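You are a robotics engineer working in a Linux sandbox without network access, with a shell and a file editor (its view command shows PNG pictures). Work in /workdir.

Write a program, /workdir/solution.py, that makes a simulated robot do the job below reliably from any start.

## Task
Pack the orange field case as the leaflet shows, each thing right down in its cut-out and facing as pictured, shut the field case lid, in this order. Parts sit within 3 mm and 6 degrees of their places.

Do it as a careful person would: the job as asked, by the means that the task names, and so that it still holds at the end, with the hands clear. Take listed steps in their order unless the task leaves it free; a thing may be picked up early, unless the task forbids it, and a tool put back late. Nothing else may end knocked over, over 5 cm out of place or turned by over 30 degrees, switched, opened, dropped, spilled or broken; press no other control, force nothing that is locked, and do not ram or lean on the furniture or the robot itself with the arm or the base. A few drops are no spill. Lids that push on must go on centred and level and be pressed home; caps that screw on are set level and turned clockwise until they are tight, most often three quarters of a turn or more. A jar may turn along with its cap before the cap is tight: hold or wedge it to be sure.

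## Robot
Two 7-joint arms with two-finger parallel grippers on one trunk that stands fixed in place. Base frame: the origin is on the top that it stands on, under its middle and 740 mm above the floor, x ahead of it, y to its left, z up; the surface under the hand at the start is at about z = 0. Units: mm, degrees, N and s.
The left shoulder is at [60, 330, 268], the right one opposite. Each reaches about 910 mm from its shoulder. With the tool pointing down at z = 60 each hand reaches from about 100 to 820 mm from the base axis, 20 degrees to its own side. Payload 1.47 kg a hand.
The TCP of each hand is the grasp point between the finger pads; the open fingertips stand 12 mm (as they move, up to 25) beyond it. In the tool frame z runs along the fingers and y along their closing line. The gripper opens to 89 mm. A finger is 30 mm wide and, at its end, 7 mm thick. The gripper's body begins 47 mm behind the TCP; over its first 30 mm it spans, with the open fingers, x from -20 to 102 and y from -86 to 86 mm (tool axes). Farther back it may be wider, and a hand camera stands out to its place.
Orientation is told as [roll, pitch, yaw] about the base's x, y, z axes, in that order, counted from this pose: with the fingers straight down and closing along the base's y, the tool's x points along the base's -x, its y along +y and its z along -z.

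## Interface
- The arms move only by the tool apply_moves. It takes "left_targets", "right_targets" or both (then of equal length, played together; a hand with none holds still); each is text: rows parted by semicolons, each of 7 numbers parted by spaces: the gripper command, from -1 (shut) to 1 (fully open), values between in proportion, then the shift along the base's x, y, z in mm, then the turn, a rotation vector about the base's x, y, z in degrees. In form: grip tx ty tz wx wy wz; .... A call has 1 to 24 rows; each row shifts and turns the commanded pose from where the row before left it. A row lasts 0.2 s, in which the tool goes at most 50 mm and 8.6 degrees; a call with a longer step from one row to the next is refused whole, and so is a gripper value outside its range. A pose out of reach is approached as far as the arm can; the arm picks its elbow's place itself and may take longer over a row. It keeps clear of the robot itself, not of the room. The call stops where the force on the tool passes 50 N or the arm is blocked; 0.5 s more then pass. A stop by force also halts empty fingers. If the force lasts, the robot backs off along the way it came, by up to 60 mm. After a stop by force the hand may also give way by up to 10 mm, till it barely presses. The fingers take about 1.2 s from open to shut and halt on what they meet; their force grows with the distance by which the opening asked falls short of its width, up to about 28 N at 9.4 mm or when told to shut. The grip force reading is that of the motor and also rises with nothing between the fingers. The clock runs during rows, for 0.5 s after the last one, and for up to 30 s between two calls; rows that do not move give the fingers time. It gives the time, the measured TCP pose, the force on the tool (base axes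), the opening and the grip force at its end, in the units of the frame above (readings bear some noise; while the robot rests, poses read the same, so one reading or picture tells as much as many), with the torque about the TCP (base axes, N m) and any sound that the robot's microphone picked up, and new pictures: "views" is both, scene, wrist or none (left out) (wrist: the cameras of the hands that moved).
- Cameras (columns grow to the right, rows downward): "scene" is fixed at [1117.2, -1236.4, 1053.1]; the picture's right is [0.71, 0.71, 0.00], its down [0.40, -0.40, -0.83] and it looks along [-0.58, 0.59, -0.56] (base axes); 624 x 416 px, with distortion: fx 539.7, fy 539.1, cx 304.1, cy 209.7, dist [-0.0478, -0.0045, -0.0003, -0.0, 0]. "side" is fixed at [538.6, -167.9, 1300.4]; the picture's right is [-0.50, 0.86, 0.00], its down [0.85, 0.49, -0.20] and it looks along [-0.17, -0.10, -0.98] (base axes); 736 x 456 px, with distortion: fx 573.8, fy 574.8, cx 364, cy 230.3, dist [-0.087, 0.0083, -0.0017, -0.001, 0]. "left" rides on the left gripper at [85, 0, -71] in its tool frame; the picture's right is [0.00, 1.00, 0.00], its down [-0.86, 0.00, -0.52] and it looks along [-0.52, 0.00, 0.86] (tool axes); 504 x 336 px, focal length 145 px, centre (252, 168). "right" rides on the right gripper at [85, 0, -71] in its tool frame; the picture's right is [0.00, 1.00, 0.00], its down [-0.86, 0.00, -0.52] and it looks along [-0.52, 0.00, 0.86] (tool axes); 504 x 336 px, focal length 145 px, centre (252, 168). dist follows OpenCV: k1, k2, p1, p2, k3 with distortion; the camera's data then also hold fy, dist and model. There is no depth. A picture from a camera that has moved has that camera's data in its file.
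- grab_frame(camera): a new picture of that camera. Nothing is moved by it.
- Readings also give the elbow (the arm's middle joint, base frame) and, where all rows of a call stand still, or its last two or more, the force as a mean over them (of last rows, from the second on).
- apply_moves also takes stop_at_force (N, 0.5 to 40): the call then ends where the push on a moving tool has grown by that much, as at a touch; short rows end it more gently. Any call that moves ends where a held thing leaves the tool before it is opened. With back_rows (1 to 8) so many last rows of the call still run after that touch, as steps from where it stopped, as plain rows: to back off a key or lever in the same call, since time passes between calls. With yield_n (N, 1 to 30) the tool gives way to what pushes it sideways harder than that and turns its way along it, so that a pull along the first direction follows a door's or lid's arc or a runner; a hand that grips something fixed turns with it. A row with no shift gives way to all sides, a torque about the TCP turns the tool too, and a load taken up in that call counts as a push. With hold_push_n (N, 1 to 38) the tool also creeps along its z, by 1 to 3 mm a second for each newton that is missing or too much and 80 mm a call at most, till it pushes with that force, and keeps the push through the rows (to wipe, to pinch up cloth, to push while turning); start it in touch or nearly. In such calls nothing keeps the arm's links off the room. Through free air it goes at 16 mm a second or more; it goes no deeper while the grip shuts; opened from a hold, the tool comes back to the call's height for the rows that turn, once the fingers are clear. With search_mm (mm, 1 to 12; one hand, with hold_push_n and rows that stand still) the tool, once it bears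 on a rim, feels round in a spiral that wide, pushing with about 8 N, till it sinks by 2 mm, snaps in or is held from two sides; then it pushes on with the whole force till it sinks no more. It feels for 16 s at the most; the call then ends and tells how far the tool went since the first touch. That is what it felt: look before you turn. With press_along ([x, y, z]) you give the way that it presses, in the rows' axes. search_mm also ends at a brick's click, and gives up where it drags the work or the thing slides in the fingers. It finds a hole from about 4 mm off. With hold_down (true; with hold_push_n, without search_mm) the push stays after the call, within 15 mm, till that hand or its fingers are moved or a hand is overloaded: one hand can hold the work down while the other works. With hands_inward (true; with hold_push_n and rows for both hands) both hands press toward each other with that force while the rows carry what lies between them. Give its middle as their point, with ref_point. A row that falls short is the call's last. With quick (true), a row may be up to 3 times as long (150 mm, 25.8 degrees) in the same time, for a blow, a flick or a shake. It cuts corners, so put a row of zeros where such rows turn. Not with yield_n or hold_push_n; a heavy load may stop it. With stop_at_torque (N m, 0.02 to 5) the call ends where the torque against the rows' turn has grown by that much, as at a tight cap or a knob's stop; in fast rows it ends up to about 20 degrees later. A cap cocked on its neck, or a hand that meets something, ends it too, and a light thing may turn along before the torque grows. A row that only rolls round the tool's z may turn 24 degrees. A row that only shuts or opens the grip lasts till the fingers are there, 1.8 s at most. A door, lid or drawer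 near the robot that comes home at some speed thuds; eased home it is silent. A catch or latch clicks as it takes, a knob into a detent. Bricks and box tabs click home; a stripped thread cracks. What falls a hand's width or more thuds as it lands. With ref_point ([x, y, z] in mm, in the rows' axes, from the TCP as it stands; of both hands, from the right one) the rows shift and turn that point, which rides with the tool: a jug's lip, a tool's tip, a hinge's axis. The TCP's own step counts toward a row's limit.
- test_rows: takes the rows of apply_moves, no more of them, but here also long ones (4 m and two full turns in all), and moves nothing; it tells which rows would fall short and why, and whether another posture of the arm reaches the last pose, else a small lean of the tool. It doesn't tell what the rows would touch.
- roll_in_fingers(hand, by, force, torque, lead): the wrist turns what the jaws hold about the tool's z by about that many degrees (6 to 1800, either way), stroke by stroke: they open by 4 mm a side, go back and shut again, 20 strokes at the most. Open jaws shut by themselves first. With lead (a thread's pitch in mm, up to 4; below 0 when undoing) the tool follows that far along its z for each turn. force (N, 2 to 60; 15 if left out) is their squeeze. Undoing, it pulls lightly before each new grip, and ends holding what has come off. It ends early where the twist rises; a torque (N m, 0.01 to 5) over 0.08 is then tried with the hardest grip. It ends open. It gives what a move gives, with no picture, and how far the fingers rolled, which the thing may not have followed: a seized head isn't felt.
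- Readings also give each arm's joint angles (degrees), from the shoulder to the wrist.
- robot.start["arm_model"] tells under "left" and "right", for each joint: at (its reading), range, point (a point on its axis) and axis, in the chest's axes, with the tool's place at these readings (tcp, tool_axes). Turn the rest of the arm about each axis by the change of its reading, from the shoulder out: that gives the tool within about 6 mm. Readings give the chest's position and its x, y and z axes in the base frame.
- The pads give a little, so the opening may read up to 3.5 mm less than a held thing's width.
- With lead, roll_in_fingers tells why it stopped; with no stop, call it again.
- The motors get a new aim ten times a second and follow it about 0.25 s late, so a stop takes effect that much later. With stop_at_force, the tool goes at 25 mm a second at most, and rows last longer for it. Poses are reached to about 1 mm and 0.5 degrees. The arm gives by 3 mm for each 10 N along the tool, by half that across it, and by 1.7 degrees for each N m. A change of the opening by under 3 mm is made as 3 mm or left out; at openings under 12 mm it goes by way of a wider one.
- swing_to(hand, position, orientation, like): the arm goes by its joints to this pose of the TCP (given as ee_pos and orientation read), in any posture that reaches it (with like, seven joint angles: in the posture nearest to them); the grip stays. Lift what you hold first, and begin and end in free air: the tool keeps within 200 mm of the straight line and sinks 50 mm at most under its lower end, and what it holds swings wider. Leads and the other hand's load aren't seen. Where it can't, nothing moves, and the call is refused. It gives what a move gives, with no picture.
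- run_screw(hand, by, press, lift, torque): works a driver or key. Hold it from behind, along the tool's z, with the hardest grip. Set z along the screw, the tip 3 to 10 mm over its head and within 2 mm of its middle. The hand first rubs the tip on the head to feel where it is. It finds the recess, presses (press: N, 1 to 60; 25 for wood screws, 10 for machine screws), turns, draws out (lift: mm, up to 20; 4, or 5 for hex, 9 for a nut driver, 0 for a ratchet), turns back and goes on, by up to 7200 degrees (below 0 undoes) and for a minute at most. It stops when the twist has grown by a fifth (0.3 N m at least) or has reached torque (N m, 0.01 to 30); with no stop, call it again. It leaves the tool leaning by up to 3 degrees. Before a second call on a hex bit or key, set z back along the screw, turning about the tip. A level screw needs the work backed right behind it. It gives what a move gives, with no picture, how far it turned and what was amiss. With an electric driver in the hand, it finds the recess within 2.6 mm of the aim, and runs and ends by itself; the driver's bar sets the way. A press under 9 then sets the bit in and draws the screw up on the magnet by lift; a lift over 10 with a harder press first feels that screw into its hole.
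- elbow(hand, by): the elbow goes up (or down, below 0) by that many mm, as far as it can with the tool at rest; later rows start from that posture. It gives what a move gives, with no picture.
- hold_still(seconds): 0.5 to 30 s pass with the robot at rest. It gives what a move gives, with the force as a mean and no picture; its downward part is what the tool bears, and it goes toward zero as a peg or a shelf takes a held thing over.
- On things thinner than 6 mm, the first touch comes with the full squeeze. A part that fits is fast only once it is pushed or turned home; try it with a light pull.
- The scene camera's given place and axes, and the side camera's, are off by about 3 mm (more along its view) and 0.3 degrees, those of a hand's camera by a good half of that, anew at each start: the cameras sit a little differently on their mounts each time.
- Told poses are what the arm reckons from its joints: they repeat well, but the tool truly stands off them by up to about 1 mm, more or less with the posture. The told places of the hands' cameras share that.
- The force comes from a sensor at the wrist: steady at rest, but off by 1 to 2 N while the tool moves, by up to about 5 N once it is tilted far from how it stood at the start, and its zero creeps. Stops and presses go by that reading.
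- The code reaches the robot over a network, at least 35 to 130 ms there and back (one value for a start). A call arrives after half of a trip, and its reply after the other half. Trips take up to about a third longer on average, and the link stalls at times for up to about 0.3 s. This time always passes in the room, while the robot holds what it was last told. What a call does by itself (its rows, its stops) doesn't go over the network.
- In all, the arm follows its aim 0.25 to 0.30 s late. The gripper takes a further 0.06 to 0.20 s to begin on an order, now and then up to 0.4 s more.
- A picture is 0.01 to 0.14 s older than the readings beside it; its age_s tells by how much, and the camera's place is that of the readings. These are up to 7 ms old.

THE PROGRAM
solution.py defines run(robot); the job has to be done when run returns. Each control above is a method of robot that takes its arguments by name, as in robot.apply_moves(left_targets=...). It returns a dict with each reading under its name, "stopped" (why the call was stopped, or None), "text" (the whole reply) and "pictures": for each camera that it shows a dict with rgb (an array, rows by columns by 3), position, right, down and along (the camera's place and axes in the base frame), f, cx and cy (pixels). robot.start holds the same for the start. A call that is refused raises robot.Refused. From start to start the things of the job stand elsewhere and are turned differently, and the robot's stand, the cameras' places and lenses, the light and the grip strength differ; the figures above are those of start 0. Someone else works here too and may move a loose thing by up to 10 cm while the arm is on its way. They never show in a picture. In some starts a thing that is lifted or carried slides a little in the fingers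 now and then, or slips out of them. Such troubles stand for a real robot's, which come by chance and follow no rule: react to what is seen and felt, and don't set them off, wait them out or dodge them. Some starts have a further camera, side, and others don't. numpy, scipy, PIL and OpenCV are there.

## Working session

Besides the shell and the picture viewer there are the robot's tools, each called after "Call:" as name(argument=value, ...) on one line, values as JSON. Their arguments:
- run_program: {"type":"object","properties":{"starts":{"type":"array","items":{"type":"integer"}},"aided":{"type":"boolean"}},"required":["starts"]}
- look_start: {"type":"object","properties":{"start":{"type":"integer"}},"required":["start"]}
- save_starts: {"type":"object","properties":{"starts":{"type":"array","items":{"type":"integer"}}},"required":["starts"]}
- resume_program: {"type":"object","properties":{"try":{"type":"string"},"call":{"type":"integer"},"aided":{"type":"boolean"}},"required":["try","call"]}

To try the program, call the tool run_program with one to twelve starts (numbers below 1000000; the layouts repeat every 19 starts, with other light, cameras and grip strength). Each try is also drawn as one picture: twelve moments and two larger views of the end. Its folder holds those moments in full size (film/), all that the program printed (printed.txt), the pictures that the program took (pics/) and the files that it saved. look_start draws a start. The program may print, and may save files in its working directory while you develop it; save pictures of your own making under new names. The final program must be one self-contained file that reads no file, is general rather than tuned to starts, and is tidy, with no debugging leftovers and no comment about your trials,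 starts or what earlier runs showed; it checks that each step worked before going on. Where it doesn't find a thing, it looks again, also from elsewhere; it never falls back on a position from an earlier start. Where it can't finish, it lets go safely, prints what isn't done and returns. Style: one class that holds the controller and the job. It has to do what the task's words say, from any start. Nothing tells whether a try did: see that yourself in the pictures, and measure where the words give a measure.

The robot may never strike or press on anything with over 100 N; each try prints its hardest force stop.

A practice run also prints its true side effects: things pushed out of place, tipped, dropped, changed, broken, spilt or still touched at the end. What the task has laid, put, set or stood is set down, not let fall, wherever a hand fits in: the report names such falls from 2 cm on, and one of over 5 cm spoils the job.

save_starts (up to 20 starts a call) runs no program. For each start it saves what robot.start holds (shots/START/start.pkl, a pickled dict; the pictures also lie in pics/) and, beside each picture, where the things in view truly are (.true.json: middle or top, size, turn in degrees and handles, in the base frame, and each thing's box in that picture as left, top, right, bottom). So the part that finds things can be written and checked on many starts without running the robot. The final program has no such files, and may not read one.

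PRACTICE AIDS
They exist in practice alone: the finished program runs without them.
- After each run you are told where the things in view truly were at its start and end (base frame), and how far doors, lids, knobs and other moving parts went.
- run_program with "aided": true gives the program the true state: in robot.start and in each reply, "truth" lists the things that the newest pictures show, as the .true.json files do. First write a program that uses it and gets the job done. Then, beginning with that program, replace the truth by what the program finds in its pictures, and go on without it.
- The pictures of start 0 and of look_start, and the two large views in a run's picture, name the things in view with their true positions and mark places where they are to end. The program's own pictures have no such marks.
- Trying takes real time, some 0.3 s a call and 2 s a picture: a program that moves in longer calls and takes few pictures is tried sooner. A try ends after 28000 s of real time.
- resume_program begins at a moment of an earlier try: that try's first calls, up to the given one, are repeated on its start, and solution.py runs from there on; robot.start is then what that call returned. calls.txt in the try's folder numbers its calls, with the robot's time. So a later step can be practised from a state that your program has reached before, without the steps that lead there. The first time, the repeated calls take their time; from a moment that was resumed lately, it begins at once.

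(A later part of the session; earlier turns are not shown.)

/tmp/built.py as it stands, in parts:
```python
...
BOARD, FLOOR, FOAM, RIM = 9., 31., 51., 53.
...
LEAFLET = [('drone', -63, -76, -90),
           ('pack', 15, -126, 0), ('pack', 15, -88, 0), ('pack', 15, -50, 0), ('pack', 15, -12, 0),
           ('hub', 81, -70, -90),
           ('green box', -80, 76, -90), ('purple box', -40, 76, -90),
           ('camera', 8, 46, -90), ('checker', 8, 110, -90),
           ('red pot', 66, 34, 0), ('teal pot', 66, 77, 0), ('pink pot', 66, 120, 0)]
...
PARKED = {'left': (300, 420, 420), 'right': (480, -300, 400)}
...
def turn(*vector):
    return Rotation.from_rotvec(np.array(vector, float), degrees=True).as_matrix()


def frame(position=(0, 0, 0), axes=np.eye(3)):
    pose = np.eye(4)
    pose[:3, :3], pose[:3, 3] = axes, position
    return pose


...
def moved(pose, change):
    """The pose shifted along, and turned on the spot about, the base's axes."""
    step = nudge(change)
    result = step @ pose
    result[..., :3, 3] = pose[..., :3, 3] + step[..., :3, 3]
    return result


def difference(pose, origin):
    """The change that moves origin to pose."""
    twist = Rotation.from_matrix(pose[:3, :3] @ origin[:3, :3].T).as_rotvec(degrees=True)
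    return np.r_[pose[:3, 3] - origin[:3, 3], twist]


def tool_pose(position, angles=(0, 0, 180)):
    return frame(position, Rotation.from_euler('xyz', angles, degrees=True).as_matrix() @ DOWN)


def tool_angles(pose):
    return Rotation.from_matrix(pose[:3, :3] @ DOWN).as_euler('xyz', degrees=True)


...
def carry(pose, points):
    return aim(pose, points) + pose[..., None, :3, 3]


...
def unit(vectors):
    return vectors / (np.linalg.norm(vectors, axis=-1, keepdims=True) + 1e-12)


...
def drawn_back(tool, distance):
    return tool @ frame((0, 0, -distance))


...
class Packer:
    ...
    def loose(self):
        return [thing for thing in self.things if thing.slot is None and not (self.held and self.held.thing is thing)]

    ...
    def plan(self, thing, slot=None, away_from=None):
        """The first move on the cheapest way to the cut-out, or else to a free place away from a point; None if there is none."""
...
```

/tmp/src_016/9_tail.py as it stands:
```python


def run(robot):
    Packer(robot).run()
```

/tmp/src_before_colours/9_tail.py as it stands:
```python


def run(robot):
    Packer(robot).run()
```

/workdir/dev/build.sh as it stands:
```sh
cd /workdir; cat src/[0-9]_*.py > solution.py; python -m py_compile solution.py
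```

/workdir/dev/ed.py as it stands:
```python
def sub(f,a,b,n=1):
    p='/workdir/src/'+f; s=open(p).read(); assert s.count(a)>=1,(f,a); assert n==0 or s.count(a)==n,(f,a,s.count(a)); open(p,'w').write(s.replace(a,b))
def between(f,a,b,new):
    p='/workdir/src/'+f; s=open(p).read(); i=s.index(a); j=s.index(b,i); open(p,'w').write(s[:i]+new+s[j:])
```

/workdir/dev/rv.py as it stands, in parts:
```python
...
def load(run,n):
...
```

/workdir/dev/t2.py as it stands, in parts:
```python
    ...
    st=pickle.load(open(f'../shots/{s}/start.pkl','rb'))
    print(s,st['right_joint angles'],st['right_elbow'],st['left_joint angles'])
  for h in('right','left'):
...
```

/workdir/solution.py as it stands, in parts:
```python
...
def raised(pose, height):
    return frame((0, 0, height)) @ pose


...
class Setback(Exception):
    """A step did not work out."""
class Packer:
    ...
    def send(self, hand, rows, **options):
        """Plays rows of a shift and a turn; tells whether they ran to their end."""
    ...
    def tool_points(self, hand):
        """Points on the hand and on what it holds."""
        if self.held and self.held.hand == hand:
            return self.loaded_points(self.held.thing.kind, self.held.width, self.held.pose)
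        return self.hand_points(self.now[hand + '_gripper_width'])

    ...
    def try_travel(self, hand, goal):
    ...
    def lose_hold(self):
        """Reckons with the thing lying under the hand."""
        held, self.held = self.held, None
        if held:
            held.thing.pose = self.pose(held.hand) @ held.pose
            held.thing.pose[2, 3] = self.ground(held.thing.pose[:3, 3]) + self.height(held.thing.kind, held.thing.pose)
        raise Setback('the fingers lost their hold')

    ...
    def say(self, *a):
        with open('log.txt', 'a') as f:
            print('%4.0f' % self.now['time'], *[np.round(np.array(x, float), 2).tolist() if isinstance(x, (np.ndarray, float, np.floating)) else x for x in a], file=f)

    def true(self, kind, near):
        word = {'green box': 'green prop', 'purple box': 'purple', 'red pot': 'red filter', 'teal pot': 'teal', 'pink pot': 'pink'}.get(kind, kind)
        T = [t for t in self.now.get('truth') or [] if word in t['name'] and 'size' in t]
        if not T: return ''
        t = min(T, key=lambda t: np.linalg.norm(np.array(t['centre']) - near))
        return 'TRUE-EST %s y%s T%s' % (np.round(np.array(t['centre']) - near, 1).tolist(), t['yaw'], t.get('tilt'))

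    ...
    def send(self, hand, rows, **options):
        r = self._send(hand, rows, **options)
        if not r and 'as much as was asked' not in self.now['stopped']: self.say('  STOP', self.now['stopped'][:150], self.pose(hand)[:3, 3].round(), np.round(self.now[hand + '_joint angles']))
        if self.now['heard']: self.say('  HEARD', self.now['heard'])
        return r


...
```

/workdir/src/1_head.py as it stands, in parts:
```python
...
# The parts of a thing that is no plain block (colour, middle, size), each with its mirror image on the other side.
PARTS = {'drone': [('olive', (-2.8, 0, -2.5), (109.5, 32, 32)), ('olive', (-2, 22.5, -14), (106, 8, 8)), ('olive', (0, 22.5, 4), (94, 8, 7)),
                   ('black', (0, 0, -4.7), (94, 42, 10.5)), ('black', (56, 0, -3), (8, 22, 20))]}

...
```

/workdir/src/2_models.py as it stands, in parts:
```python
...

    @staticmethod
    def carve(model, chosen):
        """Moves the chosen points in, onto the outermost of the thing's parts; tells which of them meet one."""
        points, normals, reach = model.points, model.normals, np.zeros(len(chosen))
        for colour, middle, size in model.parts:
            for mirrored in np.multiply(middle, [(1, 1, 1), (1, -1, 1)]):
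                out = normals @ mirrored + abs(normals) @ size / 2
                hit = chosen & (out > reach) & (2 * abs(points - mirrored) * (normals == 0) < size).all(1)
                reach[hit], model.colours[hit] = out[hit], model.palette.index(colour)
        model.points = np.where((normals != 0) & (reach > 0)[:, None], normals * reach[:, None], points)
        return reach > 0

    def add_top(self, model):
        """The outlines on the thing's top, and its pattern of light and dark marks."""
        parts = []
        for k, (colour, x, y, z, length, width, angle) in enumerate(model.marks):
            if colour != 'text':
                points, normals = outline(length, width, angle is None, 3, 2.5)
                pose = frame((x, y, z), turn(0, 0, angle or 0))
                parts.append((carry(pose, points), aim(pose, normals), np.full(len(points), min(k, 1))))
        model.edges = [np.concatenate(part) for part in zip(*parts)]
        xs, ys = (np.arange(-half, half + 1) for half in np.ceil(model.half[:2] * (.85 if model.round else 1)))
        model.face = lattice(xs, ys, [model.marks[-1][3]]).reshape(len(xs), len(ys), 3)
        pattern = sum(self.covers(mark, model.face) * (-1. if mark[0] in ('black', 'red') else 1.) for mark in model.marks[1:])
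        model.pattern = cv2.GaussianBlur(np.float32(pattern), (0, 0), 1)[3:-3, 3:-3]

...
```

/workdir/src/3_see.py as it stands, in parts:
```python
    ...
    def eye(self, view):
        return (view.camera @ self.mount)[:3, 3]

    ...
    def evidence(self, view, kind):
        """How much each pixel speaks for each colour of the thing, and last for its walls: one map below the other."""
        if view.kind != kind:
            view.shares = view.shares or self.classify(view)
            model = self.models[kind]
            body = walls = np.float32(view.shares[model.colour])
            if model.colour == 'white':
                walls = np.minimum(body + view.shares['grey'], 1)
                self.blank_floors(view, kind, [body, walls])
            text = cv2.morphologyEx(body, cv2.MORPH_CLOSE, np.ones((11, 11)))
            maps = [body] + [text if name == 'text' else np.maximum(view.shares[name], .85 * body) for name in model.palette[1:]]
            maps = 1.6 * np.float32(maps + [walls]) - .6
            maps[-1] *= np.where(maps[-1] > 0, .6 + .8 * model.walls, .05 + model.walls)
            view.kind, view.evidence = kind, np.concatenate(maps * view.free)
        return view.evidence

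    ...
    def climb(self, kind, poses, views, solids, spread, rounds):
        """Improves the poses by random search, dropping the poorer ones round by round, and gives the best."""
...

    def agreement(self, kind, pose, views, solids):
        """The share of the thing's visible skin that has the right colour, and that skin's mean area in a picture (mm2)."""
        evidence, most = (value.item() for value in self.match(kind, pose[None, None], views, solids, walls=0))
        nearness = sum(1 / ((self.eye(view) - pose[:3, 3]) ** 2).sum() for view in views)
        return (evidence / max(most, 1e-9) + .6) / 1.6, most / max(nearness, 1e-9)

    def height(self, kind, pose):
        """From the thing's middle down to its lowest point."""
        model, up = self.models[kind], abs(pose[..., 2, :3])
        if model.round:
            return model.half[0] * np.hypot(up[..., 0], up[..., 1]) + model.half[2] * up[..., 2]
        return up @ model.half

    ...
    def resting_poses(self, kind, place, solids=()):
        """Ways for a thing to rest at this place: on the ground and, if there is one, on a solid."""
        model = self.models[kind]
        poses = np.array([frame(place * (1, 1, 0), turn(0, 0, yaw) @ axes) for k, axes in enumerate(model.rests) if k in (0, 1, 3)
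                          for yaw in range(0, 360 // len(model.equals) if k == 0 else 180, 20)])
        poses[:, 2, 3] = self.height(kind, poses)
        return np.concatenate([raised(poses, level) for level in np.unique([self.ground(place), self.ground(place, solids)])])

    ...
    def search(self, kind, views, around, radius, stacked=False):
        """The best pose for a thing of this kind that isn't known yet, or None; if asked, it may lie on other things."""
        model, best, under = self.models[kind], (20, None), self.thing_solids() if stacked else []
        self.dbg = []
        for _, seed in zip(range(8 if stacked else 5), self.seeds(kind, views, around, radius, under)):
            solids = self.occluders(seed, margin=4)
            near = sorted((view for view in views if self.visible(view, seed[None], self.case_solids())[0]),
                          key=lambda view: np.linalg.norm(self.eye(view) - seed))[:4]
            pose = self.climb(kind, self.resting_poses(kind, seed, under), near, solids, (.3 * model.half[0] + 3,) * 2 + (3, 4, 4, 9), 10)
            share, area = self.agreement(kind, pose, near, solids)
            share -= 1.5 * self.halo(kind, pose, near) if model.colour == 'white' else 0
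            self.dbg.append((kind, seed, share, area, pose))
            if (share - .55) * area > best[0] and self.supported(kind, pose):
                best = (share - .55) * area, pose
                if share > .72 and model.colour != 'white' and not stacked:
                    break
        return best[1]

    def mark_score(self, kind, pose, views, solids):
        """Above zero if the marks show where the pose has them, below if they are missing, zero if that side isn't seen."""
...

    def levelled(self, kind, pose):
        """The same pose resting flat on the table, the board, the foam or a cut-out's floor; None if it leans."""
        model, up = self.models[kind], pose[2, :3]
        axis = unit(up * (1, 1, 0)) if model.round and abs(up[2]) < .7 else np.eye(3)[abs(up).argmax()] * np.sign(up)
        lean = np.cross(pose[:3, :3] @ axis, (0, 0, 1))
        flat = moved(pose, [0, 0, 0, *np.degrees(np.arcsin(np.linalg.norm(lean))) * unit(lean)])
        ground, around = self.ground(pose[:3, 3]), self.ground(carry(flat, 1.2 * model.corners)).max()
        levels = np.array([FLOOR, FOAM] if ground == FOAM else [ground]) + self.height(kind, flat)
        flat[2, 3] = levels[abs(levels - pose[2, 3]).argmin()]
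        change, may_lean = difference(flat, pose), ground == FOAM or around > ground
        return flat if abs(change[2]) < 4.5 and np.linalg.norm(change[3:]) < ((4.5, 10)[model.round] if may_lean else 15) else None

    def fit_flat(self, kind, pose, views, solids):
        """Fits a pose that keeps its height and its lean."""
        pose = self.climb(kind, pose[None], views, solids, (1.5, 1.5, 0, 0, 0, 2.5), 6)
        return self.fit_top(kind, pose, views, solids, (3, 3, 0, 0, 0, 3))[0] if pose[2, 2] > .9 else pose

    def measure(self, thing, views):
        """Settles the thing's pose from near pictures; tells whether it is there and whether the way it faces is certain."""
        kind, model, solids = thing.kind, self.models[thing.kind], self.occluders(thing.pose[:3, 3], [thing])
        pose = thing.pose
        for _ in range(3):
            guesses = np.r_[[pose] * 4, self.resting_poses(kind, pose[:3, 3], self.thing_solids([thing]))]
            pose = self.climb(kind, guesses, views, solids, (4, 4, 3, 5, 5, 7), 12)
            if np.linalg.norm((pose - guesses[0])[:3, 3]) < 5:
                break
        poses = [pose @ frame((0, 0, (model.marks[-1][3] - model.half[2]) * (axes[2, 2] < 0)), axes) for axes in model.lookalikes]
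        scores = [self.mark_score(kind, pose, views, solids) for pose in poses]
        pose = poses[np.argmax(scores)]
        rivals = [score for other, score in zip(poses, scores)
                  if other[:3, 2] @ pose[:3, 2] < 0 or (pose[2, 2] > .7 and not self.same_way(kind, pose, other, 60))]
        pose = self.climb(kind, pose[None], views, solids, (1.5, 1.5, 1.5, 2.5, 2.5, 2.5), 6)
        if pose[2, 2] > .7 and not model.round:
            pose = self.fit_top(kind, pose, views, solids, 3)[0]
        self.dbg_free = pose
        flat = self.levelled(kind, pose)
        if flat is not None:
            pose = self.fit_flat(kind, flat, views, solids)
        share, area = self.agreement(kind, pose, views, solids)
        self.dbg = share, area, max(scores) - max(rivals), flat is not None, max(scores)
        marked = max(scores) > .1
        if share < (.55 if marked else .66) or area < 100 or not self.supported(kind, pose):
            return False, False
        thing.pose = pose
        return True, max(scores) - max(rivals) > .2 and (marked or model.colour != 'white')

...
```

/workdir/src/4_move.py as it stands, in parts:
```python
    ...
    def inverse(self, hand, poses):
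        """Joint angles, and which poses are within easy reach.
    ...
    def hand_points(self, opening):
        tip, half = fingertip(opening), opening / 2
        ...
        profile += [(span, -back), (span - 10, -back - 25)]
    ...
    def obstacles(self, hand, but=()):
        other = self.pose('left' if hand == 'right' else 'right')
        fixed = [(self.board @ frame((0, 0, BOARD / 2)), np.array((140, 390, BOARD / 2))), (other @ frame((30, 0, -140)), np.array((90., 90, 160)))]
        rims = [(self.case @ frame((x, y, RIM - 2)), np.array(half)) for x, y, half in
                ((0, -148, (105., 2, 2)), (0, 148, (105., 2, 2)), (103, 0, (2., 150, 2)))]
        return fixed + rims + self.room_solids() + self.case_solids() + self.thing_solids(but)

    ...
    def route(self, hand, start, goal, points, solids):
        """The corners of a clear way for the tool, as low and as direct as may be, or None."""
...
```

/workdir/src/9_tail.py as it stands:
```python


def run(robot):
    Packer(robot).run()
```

```bash
cd /workdir/dev; export OMP_NUM_THREADS=1 OPENBLAS_NUM_THREADS=1; cat > e.py <<'E'
from ed import *
sub('3_see.py',".6 + .8 * model.walls, .05 + model.walls)",".6 + .8 * model.walls, .05 + model.walls) * (model.parts is None)")
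between('3_see.py',"    def levelled(self","    def fit_flat(","""    def flattened(self, kind, pose):
        \"\"\"The nearest pose that rests flat on the table, the board, the foam or a cut-out's floor.\"\"\"
        model, up, ground = self.models[kind], pose[2, :3], self.ground(pose[:3, 3])
        axis = unit(up * (1, 1, 0)) if model.round and abs(up[2]) < .7 else np.eye(3)[abs(up).argmax()] * np.sign(up)
        lean = np.cross(pose[:3, :3] @ axis, (0, 0, 1))
        flat = moved(pose, [0, 0, 0, *np.degrees(np.arcsin(np.linalg.norm(lean))) * unit(lean)])
        levels = np.array([FLOOR, FOAM] if ground == FOAM else [ground]) + self.height(kind, flat)
        flat[2, 3] = levels[abs(levels - pose[2, 3]).argmin()]
        return flat

    def levelled(self, kind, pose):
        \"\"\"The flattened pose, or None if the thing seems to lean.\"\"\"
        model, flat, ground = self.models[kind], self.flattened(kind, pose), self.ground(pose[:3, 3])
        change, may_lean = difference(flat, pose), ground == FOAM or self.ground(carry(flat, 1.2 * model.corners)).max() > ground
        return flat if abs(change[2]) < 4.5 and np.linalg.norm(change[3:]) < ((4.5, 10)[model.round] if may_lean else 15) else None

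""")
sub('3_see.py',"""        scores = [self.mark_score(kind, pose, views, solids) for pose in poses]
""","""        if model.parts and pose[2, 2] < .7:
            poses = [self.climb(kind, self.flattened(kind, pose)[None], views, solids, (5, 5, 0, 0, 0, 4), 10) for pose in poses]
        scores = [self.mark_score(kind, pose, views, solids) for pose in poses]
""")
sub('3_see.py',"""        pose = self.climb(kind, pose[None], views, solids, (1.5, 1.5, 1.5, 2.5, 2.5, 2.5), 6)
        if pose""","""        if pose[2, 2] > .7 or not model.parts:
            pose = self.climb(kind, pose[None], views, solids, (1.5, 1.5, 1.5, 2.5, 2.5, 2.5), 6)
        if pose""")
E
python e.py; sh build.sh; cat > d1.py <<'E'
from rv import *
run='019_start37'
def show(s,pose):
    off=s.board[:3,3]-np.round(s.board[:3,3],-1); T=frame(np.array([344,-528,36.5])+off,turn(0,0,94+180)@turn(90,0,0))
    return None if pose is None else (np.round((pose-T)[:3,3],1).tolist(),np.round(T[:3,:3].T@pose[:3,[0,2]],2).T.tolist())
for ns in ([20,21],[22,23],[33,34],[35,36],[37,38],[40,41],[33,34,20]):
    V=[load(run,n)[1] for n in ns]; s,_=load(run,ns[0]); th=s.things[0]; t0=time.time()
    r=s.measure(th,V); print(ns,r,np.round(np.array(s.dbg,float),2),show(s,th.pose),round(time.time()-t0,1))
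    th.pose=None; p=s.search('drone',V,np.array([344,-528]),260); print('   search',show(s,p),[round(d[2],2) for d in s.dbg])
for ns in (range(24,33),range(44,53),range(53,62),range(62,71)):
    V=[load(run,n)[1] for n in ns]; s,_=load(run,ns[0]); s.things[0].pose=None
    p=s.search('drone',V,s.board[:2,3],820); print('survey',show(s,p),[round(d[2],2) for d in s.dbg])
E
python d1.py
```

```text
[20, 21] (False, False) [ 0.   87.06  0.14  1.    0.  ] ([98.7, 1.4, -8.5], [[1.0, -0.0, 0.08], [0.0, 1.0, -0.0]]) 3.4
   search ([11.3, 8.7, 3.0], [[-1.0, 0.0, -0.04], [0.04, -0.08, -1.0]]) [0.55, 0.61, 0.56, 0.54, 0.56]
[22, 23] (False, False) [   0.64 4063.19    0.      1.      0.  ] ([-10.6, 12.5, -6.9], [[1.0, 0.01, -0.03], [-0.01, 1.0, 0.06]]) 5.2
   search ([9.3, 7.8, 0.4], [[-1.0, 0.01, -0.0], [0.0, -0.0, -1.0]]) [0.64, 0.64]
[33, 34] (True, False) [   0.66 4095.98    0.      1.      0.  ] ([8.7, 3.3, 0.0], [[-1.0, -0.0, 0.0], [-0.0, -0.0, -1.0]]) 1.8
   search ([7.1, 2.9, 1.9], [[-1.0, 0.03, 0.0], [-0.01, -0.07, -1.0]]) [0.65, 0.67]
[35, 36] (True, False) [   0.66 4097.51    0.      1.      0.  ] ([8.7, 3.1, 0.0], [[-1.0, -0.0, 0.01], [-0.01, -0.0, -1.0]]) 3.3
   search ([7.2, 2.7, 0.8], [[-1.0, -0.0, 0.0], [-0.0, -0.07, -1.0]]) [0.66, 0.67]
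[37, 38] (False, False) [   0.65 4095.8     0.      1.      0.  ] ([3.3, 8.2, -0.4], [[-1.0, -0.09, -0.04], [-0.09, 1.0, 0.03]]) 4.9
   search ([7.1, 3.2, 3.4], [[-1.0, -0.04, -0.0], [0.01, -0.06, -1.0]]) [0.65, 0.65, 0.37]
[40, 41] (False, False) [   0.64 4098.2     0.      1.      0.  ] ([2.8, 6.5, -6.0], [[-1.0, -0.05, -0.03], [-0.05, 1.0, 0.0]]) 4.9
   search ([6.3, 2.9, 2.4], [[-1.0, 0.02, -0.0], [0.0, -0.1, -0.99]]) [0.64, 0.65]
[33, 34, 20] (True, True) [   0.68 3516.83    0.61    1.      0.  ] ([-0.5, 3.9, 0.0], [[-1.0, -0.0, 0.0], [0.0, 0.0, 1.0]]) 3.3
   search ([9.1, 2.4, 1.0], [[-1.0, -0.02, -0.01], [0.01, 0.02, -1.0]]) [0.64, 0.65, 0.64, 0.48]
survey ([12.2, 6.1, 2.9], [[-1.0, -0.05, 0.04], [-0.04, 0.04, -1.0]]) [0.59, 0.58, 0.59, 0.0, 0.0]
survey ([9.5, 4.1, 0.1], [[-1.0, -0.01, 0.01], [-0.01, -0.0, -1.0]]) [0.59, 0.58, 0.61, 0.21, 0.04]
survey ([9.4, 3.6, 1.5], [[-1.0, -0.02, 0.0], [-0.0, -0.06, -1.0]]) [0.6, 0.58, 0.64, 0.02, 0.6]
survey ([10.4, 8.1, 1.4], [[-1.0, 0.01, 0.0], [-0.0, 0.0, -1.0]]) [0.64, 0.57, 0.6, 0.48, 0.37]
```

```bash
cd /workdir/dev; export OMP_NUM_THREADS=1 OPENBLAS_NUM_THREADS=1; cat > e.py <<'E'
from ed import *
sub('1_head.py',"""PARTS = {'drone': [('olive', (-2.8, 0, -2.5), (109.5, 32, 32)), ('olive', (-2, 22.5, -14), (106, 8, 8)), ('olive', (0, 22.5, 4), (94, 8, 7)),
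                   ('black', (0, 0, -4.7), (94, 42, 10.5)), ('black', (56, 0, -3), (8, 22, 20))]}""",
"""PARTS = {'drone': [('olive', (-2.8, 0, -2.5), (109.5, 32, 32)), ('black', (56, 0, -3), (8, 22, 20)),
                   ('olive', (-2, 22.5, -14), (106, 8, 8)), ('olive', (0, 22.5, 4), (94, 8, 7))]}""")
between('2_models.py',"    @staticmethod\n    def carve","    def add_top(",'''    @staticmethod
    def carve(model, chosen):
        """Moves the chosen points in, onto the outermost of the thing's parts; tells which of them meet one near by."""
        points, normals, known = model.points, model.normals, np.zeros(len(chosen), bool)
        reach = abs(normals) @ model.half - 9
        for colour, middle, size in model.parts:
            for mirrored in np.multiply(middle, [(1, 1, 1), (1, -1, 1)]):
                out = normals @ mirrored + abs(normals) @ size / 2
                hit = chosen & (out > reach) & (2 * abs(points - mirrored) * (normals == 0) < size).all(1)
                known[hit], reach[hit], model.colours[hit] = True, out[hit], model.palette.index(colour)
        model.points = np.where((normals != 0) & known[:, None], normals * reach[:, None], points)
        return known

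''')
E
python e.py; sh build.sh; python d1.py
```

```text
[20, 21] (False, False) [  0.02 195.36   0.19   1.     0.  ] ([98.7, 1.4, -8.5], [[1.0, -0.0, 0.08], [0.0, 1.0, -0.0]]) 3.8
   search ([18.6, 4.7, 7.6], [[-0.98, 0.13, -0.13], [0.13, 0.05, -0.99]]) [0.79]
[22, 23] (True, False) [   0.79 1925.33    0.      1.      0.  ] ([9.9, 9.0, 0.0], [[-1.0, 0.0, -0.01], [0.01, -0.0, -1.0]]) 3.8
   search ([8.3, 3.9, 4.2], [[-1.0, -0.01, -0.02], [0.02, -0.05, -1.0]]) [0.75]
[33, 34] (False, False) [   0.4  5567.44    0.15    0.      0.  ] ([1.0, 3.9, 3.2], [[0.99, 0.15, -0.06], [-0.15, 0.98, 0.12]]) 1.3
   search ([4.6, 2.8, -6.7], [[1.0, -0.0, 0.02], [0.0, 1.0, 0.03]]) [0.58, 0.58]
[35, 36] (False, False) [   0.46 5760.89    0.2     0.      0.  ] ([3.7, 2.6, -0.4], [[0.99, 0.15, 0.03], [-0.15, 0.99, -0.02]]) 1.2
   search ([4.2, 1.5, -1.8], [[0.99, 0.1, 0.01], [-0.1, 0.99, 0.04]]) [0.57, 0.58]
[37, 38] (False, False) [   0.42 5709.6     0.27    0.      0.  ] ([3.3, 8.2, -0.4], [[-1.0, -0.09, -0.04], [-0.09, 1.0, 0.03]]) 1.4
   search ([3.7, 1.8, -3.9], [[1.0, 0.07, -0.0], [-0.07, 1.0, 0.03]]) [0.57, 0.56, 0.37]
[40, 41] (False, False) [   0.39 5532.99    0.29    0.      0.  ] ([2.8, 6.5, -6.0], [[-1.0, -0.05, -0.03], [-0.05, 1.0, 0.0]]) 3.1
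   search ([11.4, 3.8, 4.7], [[-1.0, 0.06, -0.01], [0.02, 0.06, -1.0]]) [0.56, 0.77]
[33, 34, 20] (False, False) [   0.37 4375.69    0.15    0.      0.  ] ([1.0, 3.9, 3.2], [[0.99, 0.15, -0.06], [-0.15, 0.98, 0.12]]) 3.1
   search ([9.1, 7.0, 2.0], [[-1.0, -0.02, -0.02], [0.02, -0.03, -1.0]]) [0.78]
survey None [0.54, 0.54, 0.54, 0.0, 0.1]
survey None [0.56, 0.55, 0.54, 0.05, 0.37]
survey ([0.8, 8.9, -4.4], [[-1.0, 0.06, -0.03], [0.06, 1.0, 0.05]]) [0.57, 0.57, 0.49, 0.0, 0.44]
survey ([10.7, 11.9, 2.6], [[-1.0, -0.05, 0.02], [-0.02, -0.02, -1.0]]) [0.82]
```

```bash
cd /workdir/dev; export OMP_NUM_THREADS=1 OPENBLAS_NUM_THREADS=1; cat > e.py <<'E'
from ed import *
sub('3_see.py',"""    def agreement(self, kind""","""    def best_climb(self, kind, poses, views, solids, spread, rounds):
        \"\"\"Climbs from the poses; as a thing of parts shows little of itself on its flank, each way up gets a climb of its own.\"\"\"
        def merit(pose):
            share, area = self.agreement(kind, pose, views, solids)
            return (share - .55) * area

        ways_up = abs(poses[:, 2, :3]).argmax(1) * bool(self.models[kind].parts)
        return max((self.climb(kind, poses[ways_up == way], views, solids, spread, rounds) for way in np.unique(ways_up)), key=merit)

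    def agreement(self, kind""")
sub('3_see.py',"pose = self.climb(kind, self.resting_poses(kind, seed, under)","pose = self.best_climb(kind, self.resting_poses(kind, seed, under)")
sub('3_see.py',"pose = self.climb(kind, guesses,","pose = self.best_climb(kind, guesses,")
E
python e.py; sh build.sh; python d1.py; python m1.py "[i for i,x in enumerate(I) if x[2]=='drone']" v
```

```text
[20, 21] (False, False) [  0.23 839.     0.     1.     0.  ] ([98.7, 1.4, -8.5], [[1.0, -0.0, 0.08], [0.0, 1.0, -0.0]]) 4.8
   search ([15.4, 5.8, 4.4], [[-0.99, 0.08, -0.07], [0.08, 0.04, -1.0]]) [0.8]
[22, 23] (True, False) [   0.79 1925.32    0.      1.      0.  ] ([9.9, 9.2, 0.0], [[-1.0, -0.0, -0.01], [0.01, 0.0, -1.0]]) 3.3
   search ([9.9, 8.8, -0.6], [[-1.0, -0.0, -0.01], [0.01, -0.01, -1.0]]) [0.79]
[33, 34] (True, False) [   0.83 1929.43    0.      1.      0.  ] ([9.8, 8.9, 0.0], [[-1.0, -0.0, -0.02], [0.02, -0.0, -1.0]]) 2.6
   search ([8.7, 5.9, 3.2], [[-1.0, 0.05, -0.02], [0.01, -0.04, -1.0]]) [0.8]
[35, 36] (True, False) [   0.82 1930.25    0.      1.      0.  ] ([10.1, 2.9, 0.0], [[-1.0, 0.0, -0.02], [0.02, -0.0, -1.0]]) 1.5
   search ([10.0, 6.1, 2.7], [[-1.0, -0.04, -0.02], [0.02, 0.01, -1.0]]) [0.8]
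[37, 38] (True, False) [   0.82 1928.83    0.      1.      0.  ] ([9.8, 9.3, 0.0], [[-1.0, -0.0, -0.01], [0.01, 0.0, -1.0]]) 2.5
   search ([10.1, 5.1, 1.9], [[-1.0, 0.04, -0.01], [0.01, 0.0, -1.0]]) [0.8]
[40, 41] (True, False) [   0.8  1931.98    0.      1.      0.  ] ([10.0, 5.7, 0.0], [[-1.0, -0.0, -0.01], [0.01, 0.0, -1.0]]) 2.6
   search ([10.4, 9.4, 1.0], [[-1.0, -0.0, -0.01], [0.01, 0.03, -1.0]]) [0.8]
[33, 34, 20] (True, True) [   0.83 1618.07    0.61    1.      0.  ] ([-0.9, 4.1, 0.0], [[-1.0, -0.0, 0.0], [0.0, 0.0, 1.0]]) 3.6
   search ([9.3, 7.0, 1.4], [[-1.0, -0.02, -0.02], [0.02, -0.02, -1.0]]) [0.79]
survey ([12.9, 1.7, 2.4], [[-1.0, 0.04, -0.03], [0.03, 0.02, -1.0]]) [0.75]
survey ([12.5, 3.1, 4.2], [[-1.0, -0.07, 0.02], [-0.02, -0.03, -1.0]]) [0.74]
survey ([12.8, 1.0, 2.2], [[-1.0, 0.0, -0.02], [0.02, 0.01, -1.0]]) [0.76]
survey ([14.0, 14.0, 4.2], [[-1.0, 0.03, -0.02], [0.02, 0.1, -0.99]]) [0.84]
0 6_start1 drone T 7 [-103.0, -403.0, 27.0] yy err [-0.7, -0.1, -1.2] -1 0 [0.74, 4672.77, 0.31, 0.0, 0.73] []
20 6_start13 drone T 0 [-94.0, -275.0, 28.0] yy err [-0.0, 0.7, 0.0] 0 0 [0.81, 4624.46, 0.3, 1.0, 0.78] []
35 6_start17 drone T 0 [-95.0, -275.0, 28.0] yy err [0.2, 0.3, 0.0] 0 0 [0.75, 4646.77, 0.3, 1.0, 0.73] []
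53 6_start2 drone T 0 [-95.0, -275.0, 28.0] yy err [0.1, 0.1, 0.0] 0 0 [0.72, 4594.98, 0.31, 1.0, 0.74] []
70 6_start3 drone T 0 [-95.0, -274.0, 28.0] yy err [0.1, -0.0, 0.0] 0 0 [0.75, 4637.42, 0.34, 1.0, 0.74] []
87 6_start5 drone T 0 [-95.0, -275.0, 28.0] yy err [0.1, -0.2, 0.0] 0 0 [0.76, 4630.05, 0.3, 1.0, 0.74] []
108 6_start7 drone T 0 [-95.0, -275.0, 28.0] yy err [-0.4, 0.2, 0.0] 0 0 [0.75, 4655.37, 0.3, 1.0, 0.72] []
123 7_start19 drone T 0 [-94.0, -275.0, 28.0] yy err [0.7, 0.6, 0.0] 0 0 [0.71, 4659.27, 0.29, 1.0, 0.68] []
124 7_start19 drone T 0 [21.0, -276.0, 63.0] yy err [0.8, 0.4, 0.2] 1 0 [0.7, 4175.75, 0.35, 0.0, 0.65] []
148 7_start23 drone T 0 [-95.0, -275.0, 28.0] yy err [-0.0, 0.3, 0.0] 0 0 [0.75, 4648.82, 0.31, 1.0, 0.74] []
161 7_start25 drone T 0 [-94.0, -275.0, 28.0] yy err [0.2, 0.3, 0.0] 0 0 [0.76, 4619.85, 0.33, 1.0, 0.69] []
176 7_start26 drone T 0 [-95.0, -275.0, 28.0] yy err [0.2, -0.1, 0.0] 0 0 [0.68, 4631.66, 0.24, 1.0, 0.66] []
192 7_start27 drone T 0 [-95.0, -274.0, 28.0] yy err [-0.2, 0.9, 0.0] 0 1 [0.76, 4647.82, 0.32, 1.0, 0.72] []
210 7_start28 drone T 0 [-95.0, -275.0, 28.0] yy err [0.0, 0.2, 0.0] 0 0 [0.77, 4633.35, 0.32, 1.0, 0.75] []
225 7_start29 drone T 0 [-94.0, -275.0, 28.0] yy err [-0.2, 0.5, 0.0] 0 0 [0.77, 4609.76, 0.34, 1.0, 0.7] []
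241 7_start30 drone T 0 [-94.0, -274.0, 28.0] yy err [0.0, 0.5, 0.0] 0 0 [0.76, 4637.71, 0.33, 1.0, 0.75] []
259 7_start31 drone T 0 [-95.0, -275.0, 28.0] yy err [-0.3, -0.3, 0.0] 0 0 [0.76, 4617.8, 0.32, 1.0, 0.7] []
274 7_start33 drone T 0 [-95.0, -276.0, 28.0] yy err [0.1, -0.4, 0.0] 0 0 [0.71, 4627.61, 0.31, 1.0, 0.73] []
289 7_start34 drone T 0 [-94.0, -274.0, 28.0] yy err [-0.4, 1.8, 0.0] 0 0 [0.77, 4645.09, 0.27, 1.0, 0.7] []
304 7_start35 drone T 0 [-109.0, -376.0, 28.0] yy err [0.5, 0.1, 0.0] 0 0 [0.78, 4452.89, 0.35, 1.0, 0.62] []
20 [0.45 1.   1.73] 2.096675145626068
```

```bash
cd /workdir/dev; export OMP_NUM_THREADS=1 OPENBLAS_NUM_THREADS=1; cat > e.py <<'E'
from ed import *
sub('4_move.py',"""        other = self.pose('left' if hand == 'right' else 'right')
""","""        \"\"\"All that the hand has to keep clear of; the left one works only while the right one is parked.\"\"\"
        other = self.pose('left') if hand == 'right' else tool_pose(PARKED['right'])
""")
E
python e.py; sh build.sh; cat > g1.py <<'E'
from rv import *
s,v=load('019_start41',100)
for th in s.loose():
    if th.pose is None or th.pose[1,3]<50: continue
    ofm=s.first_move
    s.first_move=lambda thing,hand,*a: None if hand=='right' else ofm(thing,hand,*a)
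    t0=time.time(); st=s.plan(th,[l[0] for l in LEAFLET].index(th.kind)); del s.first_move
    print(th.kind,th.pose[:3,3].round(),th.pose[2,:3].round(1),st and (st.hand,tool_angles(st.tool).round(),st.goal[:3,3].round(),tool_angles(st.goal@st.grasp).round(),s.inverse('left',st.tool[None])[0].round()),round(time.time()-t0))
    if st: print('   route',s.route('left',s.pose('left'),drawn_back(st.tool,45),s.hand_points(40),s.obstacles('left')) is not None)
print(s.now['left_joint angles'],s.inverse('left',s.pose('left')[None]))
E
python g1.py
```

```text
checker [456.  90.  29.] [-0.1  0.   1. ] ('left', array([   1.,  -16., -165.]), array([495.,  29.,  27.]), array([  0., -20., 135.]), array([[ 26.,  22.,   0., 117.,  14.,  52.,  31.]])) 5
   route True
red pot [376. 138.  27.] [-0.  0.  1.] ('left', array([  1., -22., 138.]), array([345.,  30.,  28.]), array([  0., -20., 180.]), array([[ 33.,  16.,   0., 127.,  -3.,  58.,  -7.]])) 3
   route True
pink pot [507. 169.  14.] [-1.   0.1  0. ] ('left', array([ -0., -21.,  89.]), array([495.,  29.,  23.]), array([ -0., -20.,  90.]), array([[ 28.,  25.,   0., 117., -24.,  50., -46.]])) 1
   route True
[19.9, -44.1, -21.1, 118.0, -15.0, 103.5, 0.9] (array([[ 20.41, -44.18, -21.29, 117.91, -15.2 , 103.58,   1.2 ]]), array([ True]))
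```

```bash
cd /workdir/dev; cat > hack2.py <<'E'

    _first_move, _travel, _pack, _inspect = first_move, travel, pack, inspect

    def first_move(self, thing, hand, *a):
        if hand == 'right' and thing.pose[1, 3] > 130 and not hasattr(self, 'lefted'):
            return None
        r = self._first_move(thing, hand, *a)
        if hand == 'left': self.lefted = 1; self.say('LEFT', thing.kind, r is not None)
        return r

    def travel(self, hand, goal):
        import sys
        if not hasattr(self, 'dice'): self.dice = np.random.default_rng(int(self.robot.start['pictures']['right']['rgb'].sum()) + SALT)
        h = self.held
        if h and hand == 'right' and not getattr(h.thing, 'dropped', 0) and sys._getframe(2).f_code.co_name == 'transfer':
            h.thing.dropped = 1
            if self.dice.random() < (1 if h.thing.kind == 'drone' else .35 if h.thing.kind == 'pack' else .65):
                corners = self.route(hand, self.pose(hand), goal, self.tool_points(hand), self.obstacles(hand))
                if corners:
                    path = self.path(hand, [b for a, b in zip(corners, corners[1:]) if not np.allclose(a, b)], 20.)
                    k = self.dice.integers(len(path)); stop = path[k]
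                    tilted = moved(raised(stop, 15), np.r_[0, 0, 0, self.dice.uniform(-32, 32, 2), 0] * (self.dice.random() < .6))
                    if not self.try_travel(hand, tilted): self.try_travel(hand, stop)
                    self.opening[hand] = 89; self.send(hand, [np.zeros(6)])
                    self.say('DROP', h.thing.kind, (self.pose() @ h.pose - self.board)[:3, 3].round(), tool_angles(self.pose()).round())
                    self.lose_hold()
        self._travel(hand, goal)

    def inspect(self, thing):
        try:
            self._inspect(thing)
            self.say('  inspected', thing.kind, (thing.pose - self.board)[:3, 3].round(), thing.pose[2, :3], self.true(thing.kind, thing.pose[:3, 3]), 'v', self.n)
        except Setback:
            thing.misses = getattr(thing, 'misses', 0) + 1
            if thing.misses > 1: raise KeyError
            raise

    def pack(self, slot):
        try:
            self._pack(slot)
        except (Setback, KeyError):
            thing = min((t for t in self.loose() if t.kind == LEAFLET[slot][0]), key=lambda t: -getattr(t, 'misses', 0) - getattr(t, 'dropped', 0))
            print('GIVEN UP', thing.kind); self.say('GIVEN UP', thing.kind, 'v', self.n); thing.slot = slot; self.gave_up = 1
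            if slot == 12: raise Setback('test over')
        if slot == 12 and hasattr(self, 'gave_up'): raise Setback('test over')


SALT = 0
E
cd ..; cat src/[0-8]_*.py dev/hack2.py src/9_tail.py > solution.py; python -m py_compile solution.py
```

```text
(no output)
```

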